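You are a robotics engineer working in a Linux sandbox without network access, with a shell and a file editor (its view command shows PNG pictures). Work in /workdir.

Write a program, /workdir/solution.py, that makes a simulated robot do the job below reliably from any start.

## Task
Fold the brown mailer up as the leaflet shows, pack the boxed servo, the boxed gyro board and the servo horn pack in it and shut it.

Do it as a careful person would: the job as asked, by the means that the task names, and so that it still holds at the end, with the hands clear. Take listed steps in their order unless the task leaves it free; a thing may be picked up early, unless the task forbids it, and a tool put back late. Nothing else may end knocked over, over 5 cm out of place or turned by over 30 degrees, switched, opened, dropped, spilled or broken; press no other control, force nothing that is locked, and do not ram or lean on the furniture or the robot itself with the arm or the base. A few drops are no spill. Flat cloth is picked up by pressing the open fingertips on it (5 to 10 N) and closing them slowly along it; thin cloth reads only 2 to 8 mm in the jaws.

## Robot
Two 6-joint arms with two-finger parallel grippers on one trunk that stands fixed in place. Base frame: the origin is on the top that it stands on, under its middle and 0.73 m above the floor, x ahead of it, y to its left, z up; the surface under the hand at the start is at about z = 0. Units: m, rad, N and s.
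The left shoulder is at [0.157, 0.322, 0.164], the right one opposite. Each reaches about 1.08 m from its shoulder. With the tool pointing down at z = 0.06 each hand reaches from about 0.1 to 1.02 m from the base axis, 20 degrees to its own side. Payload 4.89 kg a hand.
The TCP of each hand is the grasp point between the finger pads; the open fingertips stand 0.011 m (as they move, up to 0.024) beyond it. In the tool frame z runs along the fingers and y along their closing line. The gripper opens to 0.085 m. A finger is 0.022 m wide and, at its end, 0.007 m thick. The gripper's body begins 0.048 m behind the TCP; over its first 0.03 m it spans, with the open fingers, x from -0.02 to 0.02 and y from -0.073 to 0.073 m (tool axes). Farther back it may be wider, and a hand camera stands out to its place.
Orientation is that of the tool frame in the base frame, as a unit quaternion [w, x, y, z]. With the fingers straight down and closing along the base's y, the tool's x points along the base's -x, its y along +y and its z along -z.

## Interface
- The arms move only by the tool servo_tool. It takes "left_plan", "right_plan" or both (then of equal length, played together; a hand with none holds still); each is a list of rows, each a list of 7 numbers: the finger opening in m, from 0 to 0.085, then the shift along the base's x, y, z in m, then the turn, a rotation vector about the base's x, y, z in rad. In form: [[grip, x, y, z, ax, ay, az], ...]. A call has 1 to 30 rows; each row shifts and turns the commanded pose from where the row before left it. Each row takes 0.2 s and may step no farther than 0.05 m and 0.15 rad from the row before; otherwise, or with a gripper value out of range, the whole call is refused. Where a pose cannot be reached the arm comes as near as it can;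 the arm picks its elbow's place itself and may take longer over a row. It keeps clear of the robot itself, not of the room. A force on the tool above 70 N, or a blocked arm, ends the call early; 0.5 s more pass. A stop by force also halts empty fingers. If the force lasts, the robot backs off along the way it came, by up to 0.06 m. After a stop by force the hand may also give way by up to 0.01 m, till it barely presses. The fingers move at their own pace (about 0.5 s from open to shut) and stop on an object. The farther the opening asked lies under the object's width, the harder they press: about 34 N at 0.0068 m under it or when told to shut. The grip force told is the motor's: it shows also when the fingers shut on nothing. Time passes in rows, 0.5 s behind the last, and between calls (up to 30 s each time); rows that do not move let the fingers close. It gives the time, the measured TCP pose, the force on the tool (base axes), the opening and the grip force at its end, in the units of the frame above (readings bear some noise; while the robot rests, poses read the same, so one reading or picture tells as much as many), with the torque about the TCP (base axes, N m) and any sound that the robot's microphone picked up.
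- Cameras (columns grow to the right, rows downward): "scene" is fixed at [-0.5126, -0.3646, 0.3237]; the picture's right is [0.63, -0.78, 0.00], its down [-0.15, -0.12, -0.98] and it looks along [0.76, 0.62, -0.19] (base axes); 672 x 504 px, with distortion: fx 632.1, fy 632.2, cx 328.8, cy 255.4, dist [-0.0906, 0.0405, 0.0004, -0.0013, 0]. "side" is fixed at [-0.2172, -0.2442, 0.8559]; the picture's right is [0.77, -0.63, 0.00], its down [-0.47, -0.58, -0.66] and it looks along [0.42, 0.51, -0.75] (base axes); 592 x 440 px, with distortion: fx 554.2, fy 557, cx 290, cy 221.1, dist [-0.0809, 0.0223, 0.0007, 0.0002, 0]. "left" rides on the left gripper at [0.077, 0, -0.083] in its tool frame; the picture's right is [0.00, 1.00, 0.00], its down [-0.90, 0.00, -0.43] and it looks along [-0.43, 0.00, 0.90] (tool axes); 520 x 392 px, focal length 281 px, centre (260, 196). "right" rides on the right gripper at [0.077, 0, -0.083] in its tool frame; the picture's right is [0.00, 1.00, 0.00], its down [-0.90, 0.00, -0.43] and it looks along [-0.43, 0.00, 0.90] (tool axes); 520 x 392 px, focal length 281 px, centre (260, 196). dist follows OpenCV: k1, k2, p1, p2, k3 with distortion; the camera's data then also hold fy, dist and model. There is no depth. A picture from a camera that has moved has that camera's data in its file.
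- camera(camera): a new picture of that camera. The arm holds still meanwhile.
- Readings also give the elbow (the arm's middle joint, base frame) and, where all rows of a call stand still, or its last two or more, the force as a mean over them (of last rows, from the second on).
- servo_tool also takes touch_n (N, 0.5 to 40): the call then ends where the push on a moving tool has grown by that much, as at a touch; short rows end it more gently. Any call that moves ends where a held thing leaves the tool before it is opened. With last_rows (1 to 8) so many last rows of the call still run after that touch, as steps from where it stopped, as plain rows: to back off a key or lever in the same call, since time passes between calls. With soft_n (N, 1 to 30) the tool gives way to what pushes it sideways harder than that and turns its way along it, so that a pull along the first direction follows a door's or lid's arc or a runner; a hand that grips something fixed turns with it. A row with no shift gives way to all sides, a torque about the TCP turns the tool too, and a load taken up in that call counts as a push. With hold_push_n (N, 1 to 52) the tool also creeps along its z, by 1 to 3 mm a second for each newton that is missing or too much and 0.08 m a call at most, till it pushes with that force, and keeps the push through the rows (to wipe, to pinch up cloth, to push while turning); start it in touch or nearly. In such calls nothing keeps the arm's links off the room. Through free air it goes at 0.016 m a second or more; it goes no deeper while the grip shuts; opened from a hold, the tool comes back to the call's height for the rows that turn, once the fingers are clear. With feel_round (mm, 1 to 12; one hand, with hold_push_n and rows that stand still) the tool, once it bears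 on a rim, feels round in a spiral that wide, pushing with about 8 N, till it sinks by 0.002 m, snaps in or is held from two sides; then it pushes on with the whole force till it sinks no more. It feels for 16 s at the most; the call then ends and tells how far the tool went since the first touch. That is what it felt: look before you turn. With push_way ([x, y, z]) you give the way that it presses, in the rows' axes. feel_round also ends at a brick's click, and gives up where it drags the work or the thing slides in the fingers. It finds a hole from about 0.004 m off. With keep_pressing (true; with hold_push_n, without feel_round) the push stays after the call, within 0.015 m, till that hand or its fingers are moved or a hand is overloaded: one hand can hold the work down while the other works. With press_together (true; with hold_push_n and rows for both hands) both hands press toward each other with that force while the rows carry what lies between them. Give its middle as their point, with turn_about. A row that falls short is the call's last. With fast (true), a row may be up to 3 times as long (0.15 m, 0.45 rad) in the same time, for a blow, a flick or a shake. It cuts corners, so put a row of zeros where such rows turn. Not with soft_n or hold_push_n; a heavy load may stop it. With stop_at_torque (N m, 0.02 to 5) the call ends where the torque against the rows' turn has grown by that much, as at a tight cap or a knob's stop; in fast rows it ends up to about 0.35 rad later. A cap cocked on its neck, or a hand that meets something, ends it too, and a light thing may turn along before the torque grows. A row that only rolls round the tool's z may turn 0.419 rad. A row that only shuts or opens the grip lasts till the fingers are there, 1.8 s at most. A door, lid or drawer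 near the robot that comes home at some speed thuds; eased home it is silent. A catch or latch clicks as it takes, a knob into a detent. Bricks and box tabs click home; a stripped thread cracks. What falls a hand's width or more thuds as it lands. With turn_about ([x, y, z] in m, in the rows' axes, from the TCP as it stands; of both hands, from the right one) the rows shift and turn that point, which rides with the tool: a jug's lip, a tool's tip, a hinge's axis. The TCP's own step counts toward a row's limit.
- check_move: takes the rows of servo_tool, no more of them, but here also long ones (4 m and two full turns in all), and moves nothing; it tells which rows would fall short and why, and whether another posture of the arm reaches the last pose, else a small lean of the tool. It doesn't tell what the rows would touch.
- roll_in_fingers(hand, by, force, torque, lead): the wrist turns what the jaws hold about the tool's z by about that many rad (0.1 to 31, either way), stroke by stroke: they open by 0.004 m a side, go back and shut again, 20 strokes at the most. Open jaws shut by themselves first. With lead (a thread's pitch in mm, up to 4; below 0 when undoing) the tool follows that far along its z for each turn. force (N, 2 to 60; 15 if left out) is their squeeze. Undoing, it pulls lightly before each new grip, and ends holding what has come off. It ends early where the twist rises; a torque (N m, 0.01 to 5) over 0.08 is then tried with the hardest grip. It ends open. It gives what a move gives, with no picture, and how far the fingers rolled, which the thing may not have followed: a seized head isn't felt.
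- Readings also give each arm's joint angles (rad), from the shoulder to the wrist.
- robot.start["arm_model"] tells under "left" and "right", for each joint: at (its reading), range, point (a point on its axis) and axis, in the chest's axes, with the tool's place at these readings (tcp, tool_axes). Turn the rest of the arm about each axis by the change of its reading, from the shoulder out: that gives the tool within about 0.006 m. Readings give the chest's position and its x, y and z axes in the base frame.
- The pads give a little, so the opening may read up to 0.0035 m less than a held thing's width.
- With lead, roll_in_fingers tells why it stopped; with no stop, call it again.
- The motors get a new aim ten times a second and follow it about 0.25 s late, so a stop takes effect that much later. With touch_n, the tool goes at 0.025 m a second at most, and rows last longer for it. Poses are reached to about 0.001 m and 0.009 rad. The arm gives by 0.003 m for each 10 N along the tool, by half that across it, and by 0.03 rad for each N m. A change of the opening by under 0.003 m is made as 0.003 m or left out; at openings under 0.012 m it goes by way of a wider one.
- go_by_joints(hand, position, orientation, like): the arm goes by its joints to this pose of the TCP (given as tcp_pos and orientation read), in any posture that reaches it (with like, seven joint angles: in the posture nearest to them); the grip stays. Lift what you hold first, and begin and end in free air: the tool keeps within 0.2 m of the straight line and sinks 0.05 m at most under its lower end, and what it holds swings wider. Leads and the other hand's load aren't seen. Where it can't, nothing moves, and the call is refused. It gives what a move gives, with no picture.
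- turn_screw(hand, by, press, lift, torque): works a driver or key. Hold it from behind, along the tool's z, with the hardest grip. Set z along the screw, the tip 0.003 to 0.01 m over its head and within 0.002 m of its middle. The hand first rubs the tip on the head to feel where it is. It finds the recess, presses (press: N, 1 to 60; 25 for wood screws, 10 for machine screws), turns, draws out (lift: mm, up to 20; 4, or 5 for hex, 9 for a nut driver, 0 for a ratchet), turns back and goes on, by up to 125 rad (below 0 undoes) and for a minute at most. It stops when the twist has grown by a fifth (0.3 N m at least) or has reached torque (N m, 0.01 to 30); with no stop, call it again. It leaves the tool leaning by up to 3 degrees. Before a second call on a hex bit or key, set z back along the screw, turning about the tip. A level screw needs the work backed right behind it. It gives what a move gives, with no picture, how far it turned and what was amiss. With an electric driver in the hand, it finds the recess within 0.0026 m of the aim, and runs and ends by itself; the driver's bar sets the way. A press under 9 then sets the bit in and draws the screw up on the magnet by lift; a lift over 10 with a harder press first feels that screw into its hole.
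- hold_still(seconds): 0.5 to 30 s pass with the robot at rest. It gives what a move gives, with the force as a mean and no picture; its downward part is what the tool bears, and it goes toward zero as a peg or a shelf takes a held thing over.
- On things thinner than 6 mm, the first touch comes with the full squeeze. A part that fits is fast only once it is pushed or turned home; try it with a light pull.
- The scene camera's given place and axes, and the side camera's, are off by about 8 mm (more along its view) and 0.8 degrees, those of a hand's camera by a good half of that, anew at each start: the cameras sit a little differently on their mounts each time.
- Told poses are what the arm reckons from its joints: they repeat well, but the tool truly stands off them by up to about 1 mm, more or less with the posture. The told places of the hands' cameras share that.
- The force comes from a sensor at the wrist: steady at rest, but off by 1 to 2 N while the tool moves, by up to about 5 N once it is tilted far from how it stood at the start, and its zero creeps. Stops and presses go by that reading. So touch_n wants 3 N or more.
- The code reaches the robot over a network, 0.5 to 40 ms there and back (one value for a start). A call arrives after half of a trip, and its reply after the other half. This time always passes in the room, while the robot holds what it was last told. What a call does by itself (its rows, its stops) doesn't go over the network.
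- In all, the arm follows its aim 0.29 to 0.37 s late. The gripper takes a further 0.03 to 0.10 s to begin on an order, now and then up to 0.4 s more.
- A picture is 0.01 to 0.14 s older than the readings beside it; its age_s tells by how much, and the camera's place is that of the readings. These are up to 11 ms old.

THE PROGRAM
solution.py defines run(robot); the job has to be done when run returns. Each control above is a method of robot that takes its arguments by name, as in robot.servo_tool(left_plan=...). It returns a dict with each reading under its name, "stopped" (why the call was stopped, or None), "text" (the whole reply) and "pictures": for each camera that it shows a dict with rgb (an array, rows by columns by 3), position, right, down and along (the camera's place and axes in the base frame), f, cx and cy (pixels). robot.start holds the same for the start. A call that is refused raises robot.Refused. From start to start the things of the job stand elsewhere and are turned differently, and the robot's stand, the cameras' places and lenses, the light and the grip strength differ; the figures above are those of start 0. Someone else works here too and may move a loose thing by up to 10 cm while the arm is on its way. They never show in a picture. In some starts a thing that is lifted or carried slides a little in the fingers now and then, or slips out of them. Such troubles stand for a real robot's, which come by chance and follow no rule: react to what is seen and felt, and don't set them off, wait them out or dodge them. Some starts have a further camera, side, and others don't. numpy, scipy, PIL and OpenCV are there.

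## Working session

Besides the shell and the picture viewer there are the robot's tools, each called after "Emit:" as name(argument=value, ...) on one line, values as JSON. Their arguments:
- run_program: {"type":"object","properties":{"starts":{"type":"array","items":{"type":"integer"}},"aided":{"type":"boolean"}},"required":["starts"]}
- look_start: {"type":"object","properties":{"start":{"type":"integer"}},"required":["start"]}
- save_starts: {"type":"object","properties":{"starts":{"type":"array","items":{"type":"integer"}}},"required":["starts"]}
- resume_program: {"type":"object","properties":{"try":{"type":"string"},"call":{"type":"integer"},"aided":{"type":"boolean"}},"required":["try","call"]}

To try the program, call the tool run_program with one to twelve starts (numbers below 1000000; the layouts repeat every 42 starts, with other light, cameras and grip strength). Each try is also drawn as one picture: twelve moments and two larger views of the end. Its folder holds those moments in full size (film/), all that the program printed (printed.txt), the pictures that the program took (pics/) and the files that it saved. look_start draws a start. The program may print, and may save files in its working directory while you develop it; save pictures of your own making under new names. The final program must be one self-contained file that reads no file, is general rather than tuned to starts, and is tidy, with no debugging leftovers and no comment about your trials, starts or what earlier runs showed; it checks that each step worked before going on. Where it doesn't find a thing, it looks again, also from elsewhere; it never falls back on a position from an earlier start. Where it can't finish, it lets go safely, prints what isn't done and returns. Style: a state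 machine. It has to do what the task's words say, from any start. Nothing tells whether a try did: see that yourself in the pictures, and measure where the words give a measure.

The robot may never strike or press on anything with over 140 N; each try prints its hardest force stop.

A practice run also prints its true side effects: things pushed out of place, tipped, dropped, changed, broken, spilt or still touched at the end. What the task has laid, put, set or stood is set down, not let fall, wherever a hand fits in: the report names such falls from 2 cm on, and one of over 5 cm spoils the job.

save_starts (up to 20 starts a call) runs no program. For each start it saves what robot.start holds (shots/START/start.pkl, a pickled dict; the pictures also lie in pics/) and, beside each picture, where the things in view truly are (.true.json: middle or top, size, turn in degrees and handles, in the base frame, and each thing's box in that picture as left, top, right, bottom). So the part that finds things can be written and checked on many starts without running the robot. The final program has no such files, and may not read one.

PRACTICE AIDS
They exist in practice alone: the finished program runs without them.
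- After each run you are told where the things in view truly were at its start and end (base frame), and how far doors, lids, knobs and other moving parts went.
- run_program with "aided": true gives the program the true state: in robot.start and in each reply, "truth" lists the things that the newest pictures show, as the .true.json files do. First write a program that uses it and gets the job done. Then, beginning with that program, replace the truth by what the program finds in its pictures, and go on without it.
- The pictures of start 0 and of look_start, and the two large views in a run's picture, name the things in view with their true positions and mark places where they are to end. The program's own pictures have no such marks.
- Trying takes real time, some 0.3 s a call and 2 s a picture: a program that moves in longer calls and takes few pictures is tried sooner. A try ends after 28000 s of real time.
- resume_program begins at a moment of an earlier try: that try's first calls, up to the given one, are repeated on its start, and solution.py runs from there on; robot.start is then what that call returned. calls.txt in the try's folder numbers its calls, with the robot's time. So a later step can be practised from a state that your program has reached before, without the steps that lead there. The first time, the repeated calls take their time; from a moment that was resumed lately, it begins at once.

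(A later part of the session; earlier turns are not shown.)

```bash
cd /workdir && cat parts/p3_strokes.py
```

```text
# ---------------------------------------------------------------- strokes, in the mailer's own frame

WALKING_GAP = 0.05
FINGER_WIDTH, FINGER_THICK = 0.022, 0.007
PINCH_OPEN = 0.03
FRONT_TOP = 146
GRIP_HEIGHT = 5.0
PACKING_LEAN = 8


class Stroke:
    """A way for one hand: named parts, each a list of (pose, opening, folds reached there)."""

    def __init__(self, folds, touches, **notes):
        self.folds, self.touches, self.notes = folds, touches, notes
        self.parts = {}

    def add(self, part, pose, opening=0.0, folds=None):
        self.parts.setdefault(part, []).append((pose, opening, {**self.folds, **(folds or {})}))

    def come(self, pose, opening, *offsets):
        """The approach: from the first offset (mm) through the others to the pose."""
        for offset in (*offsets, (0, 0, 0)):
            self.add("come", (pose[0] + np.multiply(offset, MM), pose[1]), opening)

    def leave(self, key, *offsets):
        pose, opening, folds = key
        for offset in offsets:
            self.add("leave", (pose[0] + np.multiply(offset, MM), pose[1]), opening, folds)

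    @cached_property
    def spot(self):
        """Tells a hold from other holds."""
        place, axes = self.parts["come"][-1][0]
        return tuple(np.round([*place, *axes.flat], 4))

    @cached_property
    def samples(self):
        """Keys that lie about 3 cm apart, with the ends of all parts."""
        kept = []
        for keys in self.parts.values():
            for key in keys:
                far = not kept or np.linalg.norm(key[0][0] - kept[-1][0][0]) + 0.25 * np.linalg.norm(
                    turn_between(key[0][1], kept[-1][0][1])) > 0.03
                if far or key is keys[-1]:
                    kept.append(key)
        return kept


def tool(camera_side, lean=0.0, toward=0.0, sx=1, sy=1):
    """Tool axes from degrees, mirrored in X or Y where sx or sy is negative."""
    return np.diag([sx, sy, 1]) @ tool_axes(camera_side * DEG, lean * DEG, toward * DEG) @ np.diag([1, sx * sy, 1])


def between(first, last, share):
    return np.add(first, share * np.subtract(last, first))


def steps(first, last, step):
    return np.linspace(first, last, int(abs(last - first) / step) + 2)


def touch_pose(folds, panel, flat, axes, opening=0.0, off=0.0):
    """The pose in which the fingertips' nearest corner or edge lies on a panel's outer face."""
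    frame, shift = panel_frames(folds)[panel]
    into = frame[:, 2]
    sizes = np.array([FINGER_WIDTH / 2, FINGER_THICK + opening / 2])
    corner = axes[:, :2] @ (sizes * np.clip(into @ axes[:, :2] / 0.15, -1, 1))
    return tip_pose((frame @ [*flat, -off] + shift) * MM - corner, axes, opening)


def edge_pose(contact, inward, upright, finger, engaged, pitch, roll=0.0, yaw=0.0):
    """The pose in which one finger's side bears on a card's edge, some mm above its tip."""
    along = np.cross(UP, inward)
    tilt = turn(UP * yaw * DEG) @ turn(inward * roll * DEG) @ turn(-along * pitch * DEG)
    offset = finger * (WALKING_GAP + FINGER_THICK) / 2 * along + FINGER_WIDTH / 2 * inward + engaged * MM * UP
    return tip_pose(contact - tilt @ offset, tilt @ upright, WALKING_GAP)


# The two fingers take turns to bear on the edge and lift it, while the free one reaches lower:
# (finger, mm of it below the edge, height of the edge, pitch, roll, yaw), and the rows to get there.
WALK = [((1, 3, 3, 0, 0, -3), 0), ((1, 3, 11.5, 0, 8, -3), 4), ((1, 3, 11.5, 0, 8, 0), 2), ((-1, 11, 11.5, 0, 8, 0), 0),
        ((-1, 11, 11.5, 0, 8, 3), 2), ((-1, 11, 20, 0, -8, 3), 6), ((-1, 11, 20, 0, -8, 0), 2), ((1, 19, 20, 0, -8, 0), 0),
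        ((1, 19, 20, 0, -8, -3), 2), ((1, 19, 21, 0, 0, -3), 3), ((1, 19, 21, 0, 0, 0), 2), ((1, 19, 30, 25, 0, 0), 6)]


def raising(folds, panel, touches, reach, top, camera, pitch, radii=None):
    """Lifts a flat panel by the edge that lies reach mm from its crease and folds it to an angle."""
    _, crease, way, _ = PANELS[panel]
    outward = np.array([*way, 0.0])
    along = np.cross(UP, -outward)
    hinge = np.array([*crease, 0.0])
    bearing = np.arctan2(way[1], way[0])
    upright = tool_axes(bearing + camera * DEG)
    stroke = Stroke(folds, touches, inward=-outward)

    def on_edge(finger, engaged, high, *tilts):
        spot = hinge + np.sqrt(reach ** 2 - (high - CARD) ** 2) * outward + high * UP
        return edge_pose(spot * MM + finger * (WALKING_GAP + FINGER_THICK) / 2 * along, -outward, upright,
                         finger, engaged, *tilts)

    def pose_at(angle):
        lean = np.interp(angle, [35, 65], [25, pitch])
        if angle + lean < 90:
            return on_edge(0, 19, CARD + (reach - 1.5) * np.sin(angle * DEG), lean)
        radius = np.interp(angle, *radii) if radii else reach - 17
        return touch_pose({**folds, panel: angle}, panel, (hinge + radius * outward)[:2],
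                          turn(-along * lean * DEG) @ upright, WALKING_GAP)

    start = np.arcsin(27 / reach) / DEG
    if folds[panel] > start + 3:
        start = folds[panel] - 3
        first = pose_at(start)
        stroke.come((first[0] + 12 * outward * MM, first[1]), WALKING_GAP, 10 * outward + 70 * UP)
    else:
        first = on_edge(*WALK[0][0])
        stroke.come((first[0] + (9 * outward + 8 * UP) * MM, first[1]), WALKING_GAP, 70 * UP)
        stroke.add("felt", first, WALKING_GAP)
        for (before, _), (after, rows) in zip(WALK, WALK[1:]):
            for row in range(rows):
                stroke.add("walk", on_edge(*between(before, after, (row + 1) / rows)), WALKING_GAP)
    for angle in steps(start, top, 5)[1:]:
        stroke.add("fold", pose_at(angle), WALKING_GAP, {panel: angle})
    for key in stroke.parts["fold"][-2::-1]:
        if key[2][panel] > sprung_back(top) - 8:
            stroke.add("back", *key)
    last = stroke.parts["back"][-1]
    stroke.leave((last[0], last[1], {panel: sprung_back(top)}), 15 * outward, 20 * outward + 60 * UP)
    return stroke


def sprung_back(angle):
    """The angle at which a crease rests after it was held at this one."""
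    return 0.64 * angle - 7


def front_strokes(folds):
    touches = ("front", "left front ear", "right front ear")
    return [raising(folds, "front", touches, -FRONT_EDGE - WALL_Y, FRONT_TOP, camera, pitch)
            for camera, pitch in ((0, 0), (0, 25), (180, 0), (180, 25))]


def back_strokes(folds, top):
    radii = ([90, 125], [211, 108])
    return [raising(folds, "back", ("lid", "flap"), FLAP_EDGE - WALL_Y, top, camera, pitch, radii=radii)
            for pitch in (25, 5) for camera in (0, 180)]


def lift_strokes(folds, side):
    return [raising(folds, side + " outer", side_panels(side), SIDE_EDGE - SIDE_X, 80, camera, pitch)
            for camera, pitch in ((0, 10), (180, 10))]


def sweeping(folds, panel, flat, top, axes_at, come, leave):
    """Pushes an upright panel round its crease with the shut fingertips."""
    stroke = Stroke(folds, (panel,))
    start = folds[panel]
    stroke.come(touch_pose(folds, panel, flat, axes_at(start / top), off=9), 0.0, *come)
    for angle in steps(start, top, 8):
        stroke.add("fold", touch_pose({**folds, panel: angle}, panel, flat, axes_at(angle / top)), 0.0, {panel: angle})
    for key in stroke.parts["fold"][-2::-1]:
        if key[2][panel] > sprung_back(top) - 10:
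            stroke.add("back", *key)
    last = stroke.parts["back"][-1]
    stroke.leave((last[0], 0.0, {panel: sprung_back(top)}), *leave)
    return stroke


def back_ear_strokes(folds, side):
    s = SIDES[side]
    wall = turn([(folds["back"] - 90) * DEG, 0, 0])
    styles = [((315, 45, 5), (250, 30, -60)), ((270, 55, -10), (270, 30, -60)), ((270, 45, 5), (240, 25, -40)),
              ((270, 45, -20), (240, 25, -40)), ((45, 45, -20), (20, 45, -35)), ((90, 55, 5), (50, 45, -35))]
    return [sweeping(folds, side + " back ear", (s * 128, WALL_Y + 13), 162,
                     lambda share: wall @ tool(*between(first, last, share), s),
                     [(s * 60, 0, 25), (s * 30, 0, 0)], [(s * 20, -5, 5), (s * 50, -10, 50)])
            for first, last in styles]


def front_ear_strokes(folds, side):
    s = SIDES[side]
    styles = [((270, 15, -30), (270, 15, 20)), ((270, 15, -30), (270, 30, -10)), ((225, 15, -30), (225, 15, 20)),
              ((315, 30, -20), (300, 15, 10)), ((90, 30, -70), (90, 30, -10))]
    return [sweeping(folds, side + " front ear", (s * 126, -WALL_Y - 18), 160,
                     lambda share: tool(*between(first, last, share), s),
                     [(s * 10, -5, 70), (0, -5, 0)], [(s * 10, 0, 5), (s * 20, 0, 70)])
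            for first, last in styles]


def upright_strokes(folds, side):
    """Pushes the back wall forward, by the root of a wing, till its ears stand on the base."""
    s = SIDES[side]
    wing = side + " wing"
    strokes = []
    for camera, lean, toward in ((270, 25, 20), (315, 25, 20), (0, 25, 20), (90, 25, 20), (180, 35, 20), (45, 25, 20)):
        axes = tool(camera, lean, toward, s)
        stroke = Stroke(folds, (wing,))

        def pose_at(back, lid=0.0, off=0.0):
            return touch_pose({**folds, "back": back, "lid": lid}, wing, (s * 104, LID_Y + 68), axes, off=off)

        stroke.come(pose_at(72), 0.0, (s * 40, 0, 70))
        for back, lid in ((80, 0), (86, 0), (91, 0), (91, 6)):
            stroke.add("fold", pose_at(back, lid), 0.0, {"back": back, "lid": lid})
        for back in (91, 88, 85, 82):
            stroke.add("back", pose_at(back), 0.0, {"back": max(back, 87)})
        stroke.leave(stroke.parts["back"][-1], (s * 40, 0, 70))
        strokes.append(stroke)
    return strokes


def roll_strokes(folds, side):
    """One finger rolls the inner wall over the ears while the other backs the outer wall."""
    s = SIDES[side]
    names = side_panels(side)
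    strokes = []
    for camera, lean in ((270, 8), (270, 22)):
        axes = tool(camera, lean, 270)
        stroke = Stroke(folds, (*names, side + " front ear", side + " back ear"))

        def spot_at(angles, radius):
            return on_panel({**folds, **dict(zip(names, angles))}, names[2], (s * (INNER_X + radius), -4, 0))

        def key_at(angles, radius, opening=WALKING_GAP, finger_edge=FINGER_THICK, deeper=0.0):
            spot = spot_at(angles, radius) - deeper * UP
            if sum(angles) < 90:
                spot[0] = spot_at(angles, SIDE_EDGE - INNER_X)[0]
            pose = tip_pose(spot * MM + [s * (opening / 2 + finger_edge), 0, 0], axes, opening)
            return pose, opening, {**folds, **dict(zip(names, angles))}

        start = [folds[name] for name in names]
        first = key_at(start, 42)[0]
        stroke.come((first[0] + [s * 0.015, 0, -0.004], axes), WALKING_GAP, (s * 10, 0, 70))
        for share in steps(0, 1, 0.2)[1:]:
            stroke.add("fold", *key_at(between(start, (88, 8, 8), share), 42))
        for top, inner, radius in ((20, 10, 40), (32, 12, 36), (45, 12, 32), (58, 12, 30), (70, 12, 30), (80, 14, 32)):
            stroke.add("fold", *key_at((90, top, inner), radius))
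        for inner, radius in ((14, 36), (28, 39), (40, 44), (52, 48), (61, 50), (69, 50), (76, 49), (83, 48), (88, 48)):
            opening = (SIDE_X + 2 - s * spot_at((90, 90, inner), radius)[0]) * MM
            stroke.add("shut", *key_at((90, 90, inner), radius, opening, 0.0))
        last = stroke.parts["shut"][-1]
        stroke.leave((last[0], PINCH_OPEN, last[2]), (0, 0, 0), -75 * axes[:, 2])
        for high in (88, 74):
            stroke.add("seat", tip_pose(np.array([s * 88, 0, high]) * MM, tool(camera, lean - 8, 270)), 0.0, last[2])
        strokes.append(stroke)
    return strokes


def wing_strokes(folds, side):
    """One finger folds a wing over while the other backs the lid."""
    s = SIDES[side]
    wing = side + " wing"
    strokes = []
    for camera, lean in ((0, 50), (0, 62), (180, 68)):
        axes = tool(camera, lean, 0, s)
        corner = FINGER_WIDTH / 2 * np.array([s * np.cos(lean * DEG), 0, -np.sin(lean * DEG)])
        stroke = Stroke(folds, (wing, "lid"))
        lid_back = on_panel(folds, "lid", (0, LID_Y + 60, 0))[1]

        def key_at(angle, off=0.0):
            depth = np.interp(angle, [90, 150], [43, 37])
            spot = on_panel({**folds, wing: angle}, wing, (s * (WING_X + depth), LID_Y + 62, -off))
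            opening = WALKING_GAP if angle < 90 else min(WALKING_GAP, (lid_back - spot[1]) * MM)
            behind = opening / 2 + FINGER_THICK * np.clip((95 - angle) / 10, 0, 1)
            return tip_pose(spot * MM + corner + [0, behind, 0], axes, opening), opening, {wing: angle}

        stroke.come(key_at(0, 12)[0], WALKING_GAP, (s * 45, 0, 45))
        for angle in steps(0, 152, 8):
            stroke.add("fold", *key_at(angle))
        for angle in (135, 120, 105, 90, 78):
            stroke.add("back", *key_at(angle))
        last = stroke.parts["back"][-1]
        stroke.leave((last[0], last[1], {wing: 90}), (s * 15, 0, 5), (s * 50, 0, 50))
        strokes.append(stroke)
    return strokes


def flap_strokes(folds):
    """Takes the upright flap loosely between the fingers and bends it forward."""
    strokes = []
    for camera, x in ((0, 0), (180, 0), (0, 25), (180, -25)):
        stroke = Stroke(folds, ("lid", "flap"))

        def key_at(flap, opening=0.004):
            bent = {"lid": 90 - folds["back"] - flap / 9, "flap": flap}
            axes = turn([(flap - flap / 9) * DEG, 0, 0]) @ tool(camera)
            return tip_pose(on_panel({**folds, **bent}, "flap", (x, FLAP_Y + 12, CARD / 2)) * MM, axes, opening), opening, bent

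        stroke.come(key_at(0, PINCH_OPEN)[0], PINCH_OPEN, 75 * UP)
        for flap in steps(0, 80, 6):
            stroke.add("fold", *key_at(flap))
        for flap in (65, 50, 40):
            stroke.add("back", *key_at(flap))
        last = key_at(40, PINCH_OPEN)
        stroke.leave(last, (0, 0, 0), -65 * last[0][1][:, 2])
        strokes.append(stroke)
    return strokes


# The lid's fold, the flap's fold and the forward lean of the hand that brings them there.
TUCK = [(0, 42, -10), (3, 55, -8), (8, 66, -4), (14, 76, 0), (22, 86, 5), (31, 95, 10), (40, 104, 16), (47, 111, 21),
        (53, 114, 25), (58, 114, 27), (62, 113, 28)]


def lid_strokes(folds):
    """Bends the flap under while the lid comes down, puts it in behind the front wall and presses the lid home."""
    strokes = []
    for camera, x in ((0, 0), (180, 0), (0, 25), (180, -25)):
        stroke = Stroke(folds, ("lid", "flap"))

        def key_at(lid, flap, lean, off=0.0):
            bent = {"lid": lid + 90 - folds["back"], "flap": flap}
            radius = 45 - FINGER_THICK * np.clip((lid + flap - 90 - lean) / 9, -1, 1)
            axes = turn([lean * DEG, 0, 0]) @ tool(camera)
            return touch_pose({**folds, **bent}, "flap", (x, FLAP_Y + radius), axes, off=off), 0.0, bent

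        stroke.come(key_at(*TUCK[0], off=14)[0], 0.0, (0, 10, 40))
        for angles in TUCK:
            stroke.add("fold", *key_at(*angles))
        last = stroke.parts["fold"][-1]
        for offset in ((0, -6, 1), (0, -14, 6), (0, -20, 55)):
            stroke.add("back", (last[0][0] + np.multiply(offset, MM), last[0][1]), 0.0, last[2])
        for lid, off in ((67, 15), (67, 0), (73, 0), (79, 0), (84, 0), (88, 0)):
            bent = {"lid": lid, "flap": 180 - lid}
            stroke.add("shut", touch_pose({**folds, **bent}, "lid", (x, FLAP_Y - 18), tool(camera), off=off), 0.0, bent)
        stroke.leave(stroke.parts["shut"][-1], 70 * UP)
        strokes.append(stroke)
    return strokes


def grasp_stroke(name, camera, lean, toward):
    """Takes a part between the fingers or sets it down, in the part's own frame."""
    span = PARTS[name][0][1 if camera % 180 == 0 else 0] * MM
    stroke = Stroke({}, (), span=span, lean=lean)
    high = GRIP_HEIGHT * MM + FINGER_WIDTH / 2 * np.sin(lean * DEG)
    stroke.come(tip_pose(high * UP, tool(camera, lean, toward), span), span + 0.024, 85 * UP, 30 * UP)
    return stroke


def packing_grasps(name):
    return [grasp_stroke(name, camera, PACKING_LEAN, camera) for camera in (0, 180)]


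def any_grasps(name):
    return [grasp_stroke(name, camera, lean, camera + back) for lean in (0, 22, 45) for camera in (0, 180, 90, 270)
            for back in ((0, 180) if lean else (0,))]


def packing_strokes(folds, name, x, end):
    """Sets a part down in the mailer at x, with its length along Y, and pushes it along to end."""
    grasp = packing_grasps(name)[0]
    span = grasp.notes["span"]
    place, axes = Placed((x * MM, -0.003), 270 * DEG).place(grasp.parts["come"][-1][0])
    stroke = Stroke(folds, (), span=span)
    stroke.come((place + CARD * MM * UP, axes), span, (0, -5, 100), (0, 0, 30), (0, 0, 12))
    stroke.leave((stroke.parts["come"][-1][0], span + 0.008, folds), (0, 0, 25), (0, -5, 85))
    if end != x:
        behind = np.sign(x - end) * (span / 2 + FINGER_THICK) / MM
        for spot, high in ((x + 1.3 * behind, 45), (x + 1.3 * behind, 10), (end + behind, 10), (x + behind, 10), (x + behind, 95)):
            stroke.add("push", tip_pose(np.array([spot, -3, high]) * MM, axes))
    return [stroke]


# Places on the flat blank's rim where a fingertip can push, each with the heading into the card.
PUSH_SPOTS = [((s * x, y), 90 + s * (inward - 90)) for s in (-1, 1) for x, y, inward in (
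    (30, FRONT_EDGE, 90), (75, FRONT_EDGE, 90), (140, -88, 180), (172, -53, 90), (204, -52, 90), (SIDE_EDGE + 2, -32, 180),
    (SIDE_EDGE + 2, 32, 180), (204, 52, 270), (172, 53, 270), (140, 88, 180), (135, 185, 180), (110, 212, 250),
    (77, 252, 180), (36, FLAP_EDGE, 270))]
PUSH_STYLES = [(camera, lean, toward) for lean, toward in ((0, 0), (25, 0), (25, 90), (25, 270)) for camera in (0, 90, 180, 270)]
BLANK_MIDDLE, BLANK_RADIUS = np.array([0.0, 40.0, 0.0]), 125.0


def slid(blank, spot, bearing, length):
    """Where the flat blank gets to when a spot of it is pushed some mm, toward a bearing that turns with it."""
    arm, force = np.array([*spot, 0.0]) - BLANK_MIDDLE, heading(bearing * DEG)
    spin = np.cross(arm, force)[2] / BLANK_RADIUS ** 2
    way = length / np.linalg.norm(force + spin * np.cross(UP, arm))
    angle = spin * way
    middle = BLANK_MIDDLE + way * np.sinc(angle / 2 / np.pi) * heading(bearing * DEG + angle / 2)
    return Mailer(blank.world(middle - turn(angle * UP) @ BLANK_MIDDLE), blank.yaw + angle, blank.folds)


@lru_cache(maxsize=None)
def pushing(spot, inward, style, veer=0, length=0):
    """Slides the flat blank by its rim with the shut fingertips, which rest on the table."""
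    camera, lean, toward = style
    axes, into = tool(inward + camera, lean, inward + toward), heading(inward * DEG)
    sizes = np.array([FINGER_WIDTH / 2, FINGER_THICK])
    tip = np.array([*spot, 0.0]) * MM - into * (sizes @ np.abs(into @ axes[:, :2])) + UP * (sizes @ np.abs(axes[2, :2]))
    pose = tip_pose(tip, axes)
    stroke = Stroke({}, ())
    stroke.come((pose[0] + (9 * UP - 8 * into) * MM, axes), 0.0, 65 * UP)
    if length:
        for way in steps(0, length, 15):
            stroke.add("push", slid(Mailer((0, 0), 0), spot, inward + veer, way).place(pose))
        stroke.leave(stroke.parts["push"][-1], 3 * UP - 3 * into, 70 * UP - 3 * into)
    return stroke


def pressing(folds, spot, touches, axes, force, opening=0.0):
    """Holds the mailer down with the fingertips."""
    stroke = Stroke(folds, touches, press=force)
    pose = tip_pose(np.multiply(spot, MM), axes, opening)
    stroke.come((pose[0] + 0.012 * UP, axes), opening, -80 * axes[:, 2])
    stroke.add("hold", (pose[0] + 0.002 * UP, axes), opening)
    return stroke


def pinching(folds, x, lean, camera):
    """Holds the mailer by its front wall."""
    stroke = Stroke(folds, ("front",))
    axes = tool(camera, lean, 0)
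    pose = tip_pose(np.array([x, -WALL_Y, 36]) * MM, axes, CARD * MM)
    stroke.come(pose, PINCH_OPEN, -70 * axes[:, 2])
    stroke.add("hold", pose, CARD * MM)
    return stroke


def base_holds(folds):
    return [pressing(folds, (s * x, 35, CARD), ("base",), tool(camera, lean, toward, s), 30)
            for x, camera, lean, toward in ((45, 90, 35, 90), (45, 45, 35, 45), (0, 135, 20, 45)) for s in SIDES.values()]


def side_holds(folds):
    return [pressing(folds, (s * 148, -22, CARD), (side + " outer",), tool(camera, lean, toward, s), 35)
            for camera, lean, toward in ((20, 30, 20), (-20, 30, -20), (50, 30, 50), (320, 42, 50))
            for side, s in SIDES.items()]


def front_holds(folds, side):
    """Holds that leave this side free."""
    s = SIDES[side]
    return [pinching(folds, -s * x, -s * lean, camera)
            for x, lean in ((50, 15), (55, 0), (55, 28)) for camera in (90 + 90 * s, 90 - 90 * s)]


def top_holds(folds):
    """Holds on the top of a finished side wall."""
    return [pressing(folds, (s * 99, y, 65), side_panels(side), tool(0, 20, 0, s), 28, 0.045)
            for y in (-10, 10) for side, s in SIDES.items()]
```

```bash
cd /workdir && cat parts/p4_fit.py parts/p5_pictures.py parts/p6_room.py
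```

```text
# ---------------------------------------------------------------- fitting strokes to the arms

LEAST_ROOM, STATION_ROOM, AMPLE_ROOM = 0.0, 0.006, 0.014
Fit = namedtuple("Fit", "room hand stroke hold")


def upstanding(cloud):
    return np.vstack([cloud[cloud[:, 2] > 0.008], FAR_AWAY])


@lru_cache(maxsize=2000)
def card_tree(folds, without):
    return cKDTree(upstanding(card_dots(dict(folds), without) * MM))


def card_room(mailer, folds, shape, without=()):
    """The room between balls and the panels that stand up."""
    placed = np.column_stack([mailer.local(shape[:, :3]) * MM, shape[:, 3]])
    return clearance(card_tree(tuple((name, round(angle)) for name, angle in folds.items()), without), placed)


def shared_room(mailer, hold, holder, worker, least):
    """The smallest room of a holding arm while the other one goes through its bodies."""
    room = AMPLE_ROOM
    for neighbour, folds in worker[len(worker) // 2:] + worker[:len(worker) // 2]:
        room = min(room, *holder.gaps_to(neighbour).values(), card_room(mailer, folds, holder.arm) - 0.012,
                   card_room(mailer, folds, holder.hand, hold.touches) + 0.008)
        if room < least:
            return -1.0
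    return room


def low_balls(shape, height):
    return shape[shape[:, 2] - shape[:, 3] < height]


class Operation:
    """Strokes that do one thing in different ways, the holds that may go with them and the hands that may work."""

    def __init__(self, strokes, holds=(), hands=HANDS):
        self.strokes, self.holds, self.hands = strokes, holds, hands

    @cached_property
    def card(self):
        """All places that the card passes through, in the mailer's frame."""
        return thinned(np.vstack([card_dots(folds) for _, _, folds in self.strokes[0].samples]), 12.0)

    @cached_property
    def result(self):
        return thinned(card_dots(self.strokes[0].samples[-1][2]), 12.0)


def footprint(frame, fit, card=np.zeros((0, 3))):
    """The places low over the table that the hands and the card pass through."""
    keys = fit.stroke.samples + (fit.hold.samples if fit.hold else [])
    hands = [low_balls(place_hand(frame.place(pose), opening), 0.03)[:, :3] for pose, opening, _ in keys]
    return np.vstack(hands + [frame.world(card[card[:, 2] < 30])])


# ---------------------------------------------------------------- planning on the table

BASE_CORNERS = lifted(PANELS["base"][3], 0.0)
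FEET = [foot_of(hand)[:2] for hand in HANDS]
FLAT_CARD = thinned(card_dots({}), 12.0)
STATION_STEP = np.array([0.04, 0.04, 15 * DEG])
CARRY_WEIGHT = np.array([1.0, 1.0, 0.25])


class Scene:
    """The table, what stands on it, the mailer and the parts that are not packed."""

    def __init__(self, bounds, obstacles, mailer):
        self.low, self.high = bounds
        self.obstacles, self.things = obstacles, cKDTree(obstacles)
        self.mailer = mailer
        self.parts = {}

    def cloud(self, without=None):
        parts = [part.cloud() for name, part in self.parts.items() if name != without]
        return np.vstack([self.obstacles, self.mailer.cloud(), *parts])

    def inset(self, points):
        """How far all the points lie within the table's rim."""
        flat = np.atleast_2d(points)[:, :2]
        return min((flat - self.low).min(initial=1.0), (self.high - flat).min(initial=1.0))

    def card_gaps(self, mailer, card, lasting):
        """The room of the card's points beyond the margins to keep; where they last, the shoulders must swing past."""
        card, lasting = mailer.world(card), mailer.world(lasting)
        raised, tall = upstanding(card), np.vstack([lasting[lasting[:, 2] > 0.09], FAR_AWAY])
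        return {"base on the table": self.inset(mailer.world(BASE_CORNERS)),
                "card to things": min(0.05, self.things.query(card, distance_upper_bound=0.05)[0].min()) - 0.018,
                "card to pole": (cdist(raised, POLE[:, :3]) - POLE[:, 3]).min() - 0.015,
                "card to feet": cdist(raised[:, :2], FEET).min() - 0.095,
                "card to shoulders": (cdist(tall, SWINGING[:, :3]) - SWINGING[:, 3]).min() - 0.015}

    def bodies_along(self, frame, hand, stroke, things, least):
        """The arm's smallest room along a stroke and its (body, folds) there, or no bodies if that is under least."""
        chain = []
        for pose, opening, folds in stroke.samples:
            joints = solve_joints(hand, frame.place(pose))
            if joints is None or (chain and np.abs(joints - chain[-1][0]).max() > 0.9):
                return -1.0, []
            chain.append((joints, opening, folds))
        room, bodies = AMPLE_ROOM, []
        for joints, opening, folds in chain:
            body = Body(hand, joints, opening)
            room = min(room, *body.gaps().values(), clearance(things, body.whole) - 0.012,
                       card_room(frame, folds, body.arm) - 0.012, self.inset(low_balls(body.hand, 0.008)))
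            if room < least:
                return -1.0, []
            bodies.append((body, folds))
        return room, bodies

    def fit_arms(self, frame, operation, least, enough=AMPLE_ROOM, things=None):
        """The hand, stroke and hold with the most room, or None; the first with enough room ends the search."""
        best, things = None, things or self.things
        for hand in sorted(operation.hands, key=lambda name: np.linalg.norm(frame.centre - foot_of(name))):
            holders = {}
            for stroke in operation.strokes:
                own, worker = self.bodies_along(frame, hand, stroke, things, least)
                for hold in (operation.holds or [None]) if worker else ():
                    if hold is None:
                        room = min(own, *(min(body.gaps_to(RESTING[other(hand)]).values()) for body, _ in worker[::2]))
                    else:
                        if hold not in holders:
                            holders[hold] = self.bodies_along(frame, other(hand), hold, things, least)
                        room, bodies = holders[hold]
                        if min(room, own) >= least:
                            room = min(room, shared_room(frame, hold, bodies[-1][0], worker, least))
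                    if min(room, own) >= least:
                        best = Fit(min(room, own), hand, stroke, hold)
                        least = best.room + 0.002
                        if least > enough:
                            return best
        return best

    def fit(self, mailer, operation, least=LEAST_ROOM, enough=AMPLE_ROOM):
        if min(self.card_gaps(mailer, operation.card, operation.result).values()) < least - STATION_ROOM:
            return None
        return self.fit_arms(mailer, operation, least, enough)

    def fit_grasp(self, part, strokes, hands=HANDS):
        things = cKDTree(upstanding(self.cloud(without=part.name)), balanced_tree=False, compact_nodes=False)
        return self.fit_arms(part, Operation(strokes, hands=hands), LEAST_ROOM, things=things)

    def stations(self, operations, leeway):
        """Places of the mailer that suit all operations: near ones first, and those with leeway before the others."""
        @lru_cache(maxsize=None)
        def suits(cell):
            return all(self.fit(mailer_at(cell), operation, STATION_ROOM, STATION_ROOM) for operation in operations)

        def mailer_at(cell):
            x, y, yaw = cell * STATION_STEP
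            return Mailer((x, y), yaw, self.mailer.folds)

        cells = itertools.product(range(4, 14), range(-12, 11), range(24))
        queue = sorted((self.mailer.apart(mailer_at(cell)), False, cell) for cell in cells)
        while queue:
            cost, proven, cell = heapq.heappop(queue)
            if proven:
                yield mailer_at(cell)
            elif suits(cell):
                failing = sum(not suits(tuple(cell + way)) for way in np.vstack([np.eye(3, dtype=int), -np.eye(3, dtype=int)]))
                heapq.heappush(queue, (cost + leeway * failing, True, cell))

    def plan_carry(self, station):
        """A fit for the pinch by which the mailer can be slid to the station, and its places on the way; or None."""
        mailer, folds = self.mailer, self.mailer.folds
        card = thinned(card_dots(folds), 12.0)
        turning = wrap(station.yaw - mailer.yaw)
        start = np.array([*mailer.centre[:2], mailer.yaw])
        grips = [fit for camera in (0, 180) for hand in HANDS
                 for operation in [Operation([pinching(folds, 0, 0, camera)], hands=(hand,))]
                 for fit in [self.fit_arms(mailer, operation, LEAST_ROOM)] if fit and self.fit_arms(station, operation, LEAST_ROOM)]

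        def gaps(state):
            trial = Mailer(state[:2], state[2], folds)
            joints = solve_joints(fit.hand, trial.place(fit.stroke.parts["hold"][0][0]))
            if joints is None:
                return {"reach": -1.0}
            body = Body(fit.hand, joints, CARD * MM)
            return {**self.card_gaps(trial, card, card), **body.gaps(), **body.gaps_to(RESTING[other(fit.hand)]),
                    "things": clearance(self.things, body.whole) - 0.012, "card": card_room(trial, folds, body.arm) - 0.012}

        for rounds in (0, 250):
            for way in (turning, turning - 2 * np.pi * np.sign(turning)):
                goal = np.array([*station.centre[:2], mailer.yaw + way])
                low, high = np.minimum(start, goal) - [0.1, 0.15, 0.5], np.maximum(start, goal) + [0.1, 0.15, 0.5]
                for fit in grips if abs(way) < 4.2 else ():
                    path = plan_path(gaps, start, goal, CARRY_WEIGHT, low, high, rounds)
                    if path:
                        return fit, [Mailer(state[:2], state[2], folds)
                                     for a, b in zip(path, path[1:]) for state in line(a, b, CARRY_WEIGHT, 0.02)[1:]]
        return None

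    def plan_pushes(self, station, operation, tries=2500):
        """Pushes that slide the flat blank to where the operation fits, near the station: (fit, its places); or None."""
        allowed = {name: min(0.0, value - 0.002) for name, value in self.card_gaps(self.mailer, FLAT_CARD, FLAT_CARD).items()}
        queue, order, seen = [], itertools.count(), set()

        @lru_cache(maxsize=None)
        def touching(blank, spot, inward):
            return [(hand, style) for style in PUSH_STYLES for hand in HANDS
                    if self.bodies_along(blank, hand, pushing(spot, inward, style), self.things, 0.002)[1]]

        def branch(blank, plan):
            for (spot, inward), veer, length in itertools.product(PUSH_SPOTS, (0, -20, 20), (30, 70, 120)):
                end = slid(blank, spot, inward + veer, length)
                cost = 0.035 * len(plan) + 0.0003 * abs(veer) + end.apart(station)
                heapq.heappush(queue, (cost, next(order), blank, plan, end, (spot, inward, veer, length)))

        branch(self.mailer, [])
        while queue and tries:
            _, _, blank, plan, end, (spot, inward, veer, length) = heapq.heappop(queue)
            cell = tuple(np.round([*end.centre[:2] / 0.02, end.yaw / 0.12]))
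            if cell in seen:
                continue
            tries -= 1
            places = [slid(blank, spot, inward + veer, way) for way in steps(0, length, 25)[1:]]
            if any(value < allowed[name] for place in places for name, value in self.card_gaps(place, FLAT_CARD, FLAT_CARD).items()):
                continue
            fits = (self.fit_arms(blank, Operation([pushing(spot, inward, style, veer, length)], hands=(hand,)), 0.002)
                    for hand, style in touching(blank, spot, inward))
            fit = next(filter(None, fits), None)
            if fit:
                seen.add(cell)
                plan = plan + [(fit, [blank, *places])]
                if end.apart(station) < 0.03 and self.fit(end, operation, STATION_ROOM, STATION_ROOM):
                    return plan
                branch(end, plan)
        return None

    def free_place(self, part, hand, stroke, busy):
        """A place out of the busy ones and far from the work, where this grasp can set a part down; or None."""
        taken = cKDTree(np.vstack([busy, self.cloud(without=part.name), POLE[:4, :3]])[:, :2])
        spots = [np.array([x, y]) for x in np.arange(0.16, 0.56, 0.04) for y in np.arange(-0.72, 0.7, 0.04)]
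        spots = [spot for spot in spots if self.inset(spot) > 0.06 and taken.query(spot)[0] > 0.085]
        spots.sort(key=lambda spot: 0.25 * np.linalg.norm(spot - part.centre[:2]) - min(0.6, np.linalg.norm(spot - (0.25, -0.05))))
        for spot, angle in itertools.product(spots, (0, 45, -45, 90, -90, 135, -135, 180)):
            place = Part(part.name, spot, part.yaw + angle * DEG)
            if all(self.fit_grasp(place, strokes, (hand,)) for strokes in ([stroke], packing_grasps(part.name))):
                return place
        return None

    def plan_parking(self, part, busy):
        """A grasp of a part and a free place for it, or None."""
        for hand in sorted(HANDS, key=lambda name: np.linalg.norm(part.centre - foot_of(name))):
            grasp = self.fit_grasp(part, any_grasps(part.name), (hand,))
            place = grasp and self.free_place(part, hand, grasp.stroke, busy)
            if place:
                return grasp, place
        return None


# ---------------------------------------------------------------- pictures

SIGHT_LINE = unit([-0.24, 0, 0.97])
FIELD_OF_VIEW = np.array([0.88, 0.66])
CARD_WARMTH = 0.48
MOUNT_SPREAD = np.array([0.003, 0.003, 0.004, 0.006, 0.006, 0.006])


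def camera_pose(pose):
    return pose[0] + pose[1] @ CAMERA_PLACE, pose[1] @ CAMERA_AXES


def unblocked(eye, points, shapes):
    """Which points can be seen from the eye past all the balls."""
    centres = (shapes[:, :3] - eye).astype(np.float32)
    apart = np.linalg.norm(centres, axis=1) > shapes[:, 3] + 0.025
    centres, radii = centres[apart], shapes[apart, 3] + 0.003
    far = np.linalg.norm(points - eye, axis=1, keepdims=True).astype(np.float32)
    toward = ((points - eye) / far).astype(np.float32) @ centres.T
    along = np.clip(toward, 0, far)
    return np.all(along * (along - 2 * toward) > (radii ** 2 - (centres ** 2).sum(1)).astype(np.float32), axis=1)


def in_view(camera, points, shapes):
    seen = (points - camera[0]) @ camera[1]
    return np.all(np.abs(seen[:, :2]) < FIELD_OF_VIEW * seen[:, 2:], axis=1) & unblocked(camera[0], points, shapes)


def view_poses(target, distance, slants):
    """TCP poses that aim the hand's camera at a target, from each (tilt, bearing) in degrees."""
    for tilt, bearing in slants:
        back = np.cos(tilt * DEG) * UP + np.sin(tilt * DEG) * heading(bearing * DEG)
        for side in range(0, 360, 20):
            upright = tool_axes(side * DEG)
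            axis = np.cross(upright @ SIGHT_LINE, -back)
            axes = turn(axis / np.sinc(np.arcsin(np.linalg.norm(axis)) / np.pi)) @ upright
            yield target + distance * back - axes @ CAMERA_PLACE, axes


class Picture:
    """A hand camera's picture, with the parts that the robot itself hides."""

    def __init__(self, hand, data, shapes):
        self.hand = hand
        self.rgb = np.asarray(data["rgb"])
        self.told = np.array(data["position"]), np.column_stack([data["right"], data["down"], data["along"]])
        self.focal, self.middle = data["f"], np.array([data["cx"], data["cy"]]) - 0.5
        self.mount(np.zeros(6))
        self.shade = np.log(cv2.GaussianBlur(self.rgb.astype(np.float32), (0, 0), 0.7) + 6)
        rows, columns = self.rgb.shape[:2]
        self.pixels = np.dstack(np.meshgrid(np.arange(columns), np.arange(rows))).astype(np.float32)
        coarse = self.eye + 2 * self.rays(self.pixels[2::4, 2::4])
        clear = unblocked(self.eye, coarse.reshape(-1, 3), shapes).reshape(coarse.shape[:2]).astype(np.uint8)
        self.clear = cv2.erode(cv2.resize(clear, (columns, rows), interpolation=cv2.INTER_NEAREST), np.ones((9, 9)))

    def mount(self, error):
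        """Sets how far the camera sits off its told place and axes."""
        self.eye, self.axes = self.told[0] + self.told[1] @ error[:3], self.told[1] @ turn(error[3:])

    def balance(self, grey):
        """Sets how warm and how green each pixel is beside the table's grey."""
        red, green, blue = np.moveaxis(self.shade - grey, 2, 0)
        self.warm, self.green = np.float32(red - blue), np.float32(green - (red + blue) / 2)
        self.card = self.warm / CARD_WARMTH

    def project(self, points):
        seen = (np.asarray(points) - self.eye) @ self.axes
        return np.where(seen[..., 2:] > 0.02, self.middle + self.focal * seen[..., :2] / seen[..., 2:], -999.0)

    def rays(self, pixels):
        flat = (np.asarray(pixels, float) - self.middle) / self.focal
        return np.concatenate([flat, np.ones_like(flat[..., :1])], -1) @ self.axes.T

    def ground(self, pixels, height=0.0):
        rays = self.rays(pixels)
        return self.eye + rays * (height - self.eye[2]) / np.minimum(rays[..., 2:], -1e-3)

    def shows(self, pixels):
        return sample(self.clear, pixels, cv2.INTER_NEAREST) > 0


def sample(image, pixels, way=cv2.INTER_LINEAR):
    """The image's values at an array of pixels; zero beyond its rim."""
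    pixels = np.asarray(pixels, np.float32)
    rows = pixels.reshape(-1, pixels.shape[-2] if pixels.ndim > 2 else 1, 2)
    values = cv2.remap(image, rows, None, way, borderMode=cv2.BORDER_CONSTANT)
    return values.reshape(pixels.shape[:-1] + image.shape[2:])


# ---------------------------------------------------------------- the table and what stands on it

FLOOR_WARMTH = 0.14
TABLE_BACK = -0.05
GRAIN = 0.02


def table_grey(pictures):
    """The table's colour in these pictures of one camera: the least warm of the common colours before the robot."""
    shades = []
    for picture in pictures:
        spots = picture.ground(picture.pixels[::4, ::4])
        near = (np.abs(spots[..., 0] - 0.18) < 0.16) & (np.abs(spots[..., 1]) < 0.48) & (picture.clear[::4, ::4] > 0)
        shades.append(picture.shade[::4, ::4][near])
    shades = np.vstack(shades)
    shades -= shades.mean(1, keepdims=True)
    warmth = shades[:, 0] - shades[:, 2]
    return np.median(shades[np.abs(warmth - np.percentile(warmth, 15)) < 0.12], axis=0)


def table_bounds(pictures, mailer):
    """The corners of the table top, within the arms' room: it ends where the warmer floor shows."""
    xs, ys = (np.arange(low, high, 0.005) for low, high in zip(ROOM_LOW, ROOM_HIGH))
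    grid = np.dstack([*np.meshgrid(xs, ys, indexing="ij"), np.zeros((len(xs), len(ys)))])
    floor, seen = np.zeros(grid.shape[:2]), np.zeros(grid.shape[:2])
    for picture in pictures:
        pixels = picture.project(grid)
        shown = picture.shows(pixels) & (sample(cv2.dilate(silhouette(picture, mailer), np.ones((9, 9))), pixels) == 0)
        floor += shown * (sample(cv2.GaussianBlur(picture.warm, (0, 0), 1), pixels) > FLOOR_WARMTH)
        seen += shown

    def ends(places, floor, seen, middle):
        gone = (seen.sum(1) > 15) & (floor.sum(1) > 0.6 * seen.sum(1))
        return max([places[0], *places[gone & (places < -middle)]]), min([places[-1], *places[gone & (places > middle)]])

    back, front = ends(xs - 0.12, floor[:, np.abs(ys) < 0.45], seen[:, np.abs(ys) < 0.45], 0.15)
    rows = (xs > 0.05) & (xs < min(front + 0.1, 0.35))
    right, left = ends(ys, floor[rows].T, seen[rows].T, 0.45)
    return np.array([max(back + 0.12, TABLE_BACK), right]), np.array([front + 0.12, left])


def texture(picture):
    grey = picture.shade.mean(2)
    return grey - cv2.GaussianBlur(grey, (0, 0), 2.5)


def standing_points(first, second):
    """Points on things that stand up from the table, from two pictures taken a little apart."""
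    here, there = texture(first), texture(second)
    corners = np.float32([[100, 100], [400, 100], [400, 300], [100, 300]])

    def mean(image):
        return cv2.blur(image, (11, 11))

    def likeness(height):
        warp = cv2.getPerspectiveTransform(np.float32(second.project(first.ground(corners, height))), corners)
        moved, clear = (cv2.warpPerspective(image, warp, here.shape[::-1]) for image in (there, second.clear))
        both = cv2.erode(first.clear * clear, np.ones((11, 11)))
        return both * mean(here * moved) / np.sqrt((mean(here ** 2) + GRAIN ** 2) * (mean(moved ** 2) + GRAIN ** 2))

    heights = first.eye[2] * (1 - 1 / np.arange(0.92, 2.3, 0.025))
    scores = np.array([likeness(height) for height in heights])
    best, top = scores.argmax(0), scores.max(0)
    rival = np.where(np.abs(np.arange(len(heights))[:, None, None] - best) > 3, scores, 0).max(0)
    standing = (top > 0.7) & (top > rival + 0.15) & (heights[best] > 0.035) & (best < len(heights) - 1)
    return first.ground(first.pixels[standing], heights[best[standing], None])


def obstacle_cloud(points):
    """Thins the points out, drops strays, and carries each down to the table; low ones get a skirt."""
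    cells, counts = np.unique(np.round(points / 0.015), axis=0, return_counts=True)
    cells = cells[counts >= 8] * 0.015
    if len(cells):
        cells = cells[cKDTree(cells).query_ball_point(cells, 0.04, return_length=True) >= 8]
    columns = [cells * [1, 1, share] for share in np.linspace(0, 1, 14)]
    skirts = [cells[cells[:, 2] < 0.05] * [1, 1, 0] + 0.022 * heading(angle) for angle in np.arange(8) * np.pi / 4]
    return thinned(np.vstack(columns + skirts + [FAR_AWAY]), 0.0075)


# ---------------------------------------------------------------- finding the parts

BEARINGS = np.array([heading(angle)[:2] for angle in np.arange(24) * np.pi / 12])


def find_parts(picture, name, floor=0.0):
    """Every patch of this part's colour that has its shape, as (misfit in metres, part)."""
    size, (first_hue, last_hue) = PARTS[name]
    strength, hue = cv2.cartToPolar(picture.warm, 3 * picture.green, angleInDegrees=True)
    strength *= (hue > first_hue) & (hue < last_hue) & (picture.shade.max(2) > np.log(20))
    count, labels = cv2.connectedComponents(np.uint8(strength > 0.17))
    scale = picture.focal / (picture.eye[2] - floor)
    areas = np.bincount(labels[strength > 0.45], minlength=count) / scale ** 2
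    found = []
    for label in np.flatnonzero((areas > 0.0002) & (areas < 0.008)):
        pixels = picture.pixels[labels == label]
        if not picture.shows(pixels[:, None] + 2 * BEARINGS[::6]).all():
            continue
        extent = (pixels @ BEARINGS.T).max(0)

        def misses(values):
            corners = picture.project(Part(name, values[:2], values[2], floor).cloud())
            return np.append((corners @ BEARINGS.T).max(0) + values[3] - extent, 2 * values[3])

        middle = picture.ground(pixels.mean(0), floor + size[2] * MM)
        fit = min((least_squares(misses, [*middle[:2], yaw, 0.0], x_scale=[0.01, 0.01, 0.3, 3]) for yaw in (0, 0.8, 1.6, 2.4)),
                  key=lambda result: result.cost)
        far = np.linalg.norm(middle - picture.eye)
        found.append((np.sqrt(np.mean(fit.fun ** 2)) * far / picture.focal, Part(name, fit.x[:2], fit.x[2], floor)))
    return found
```

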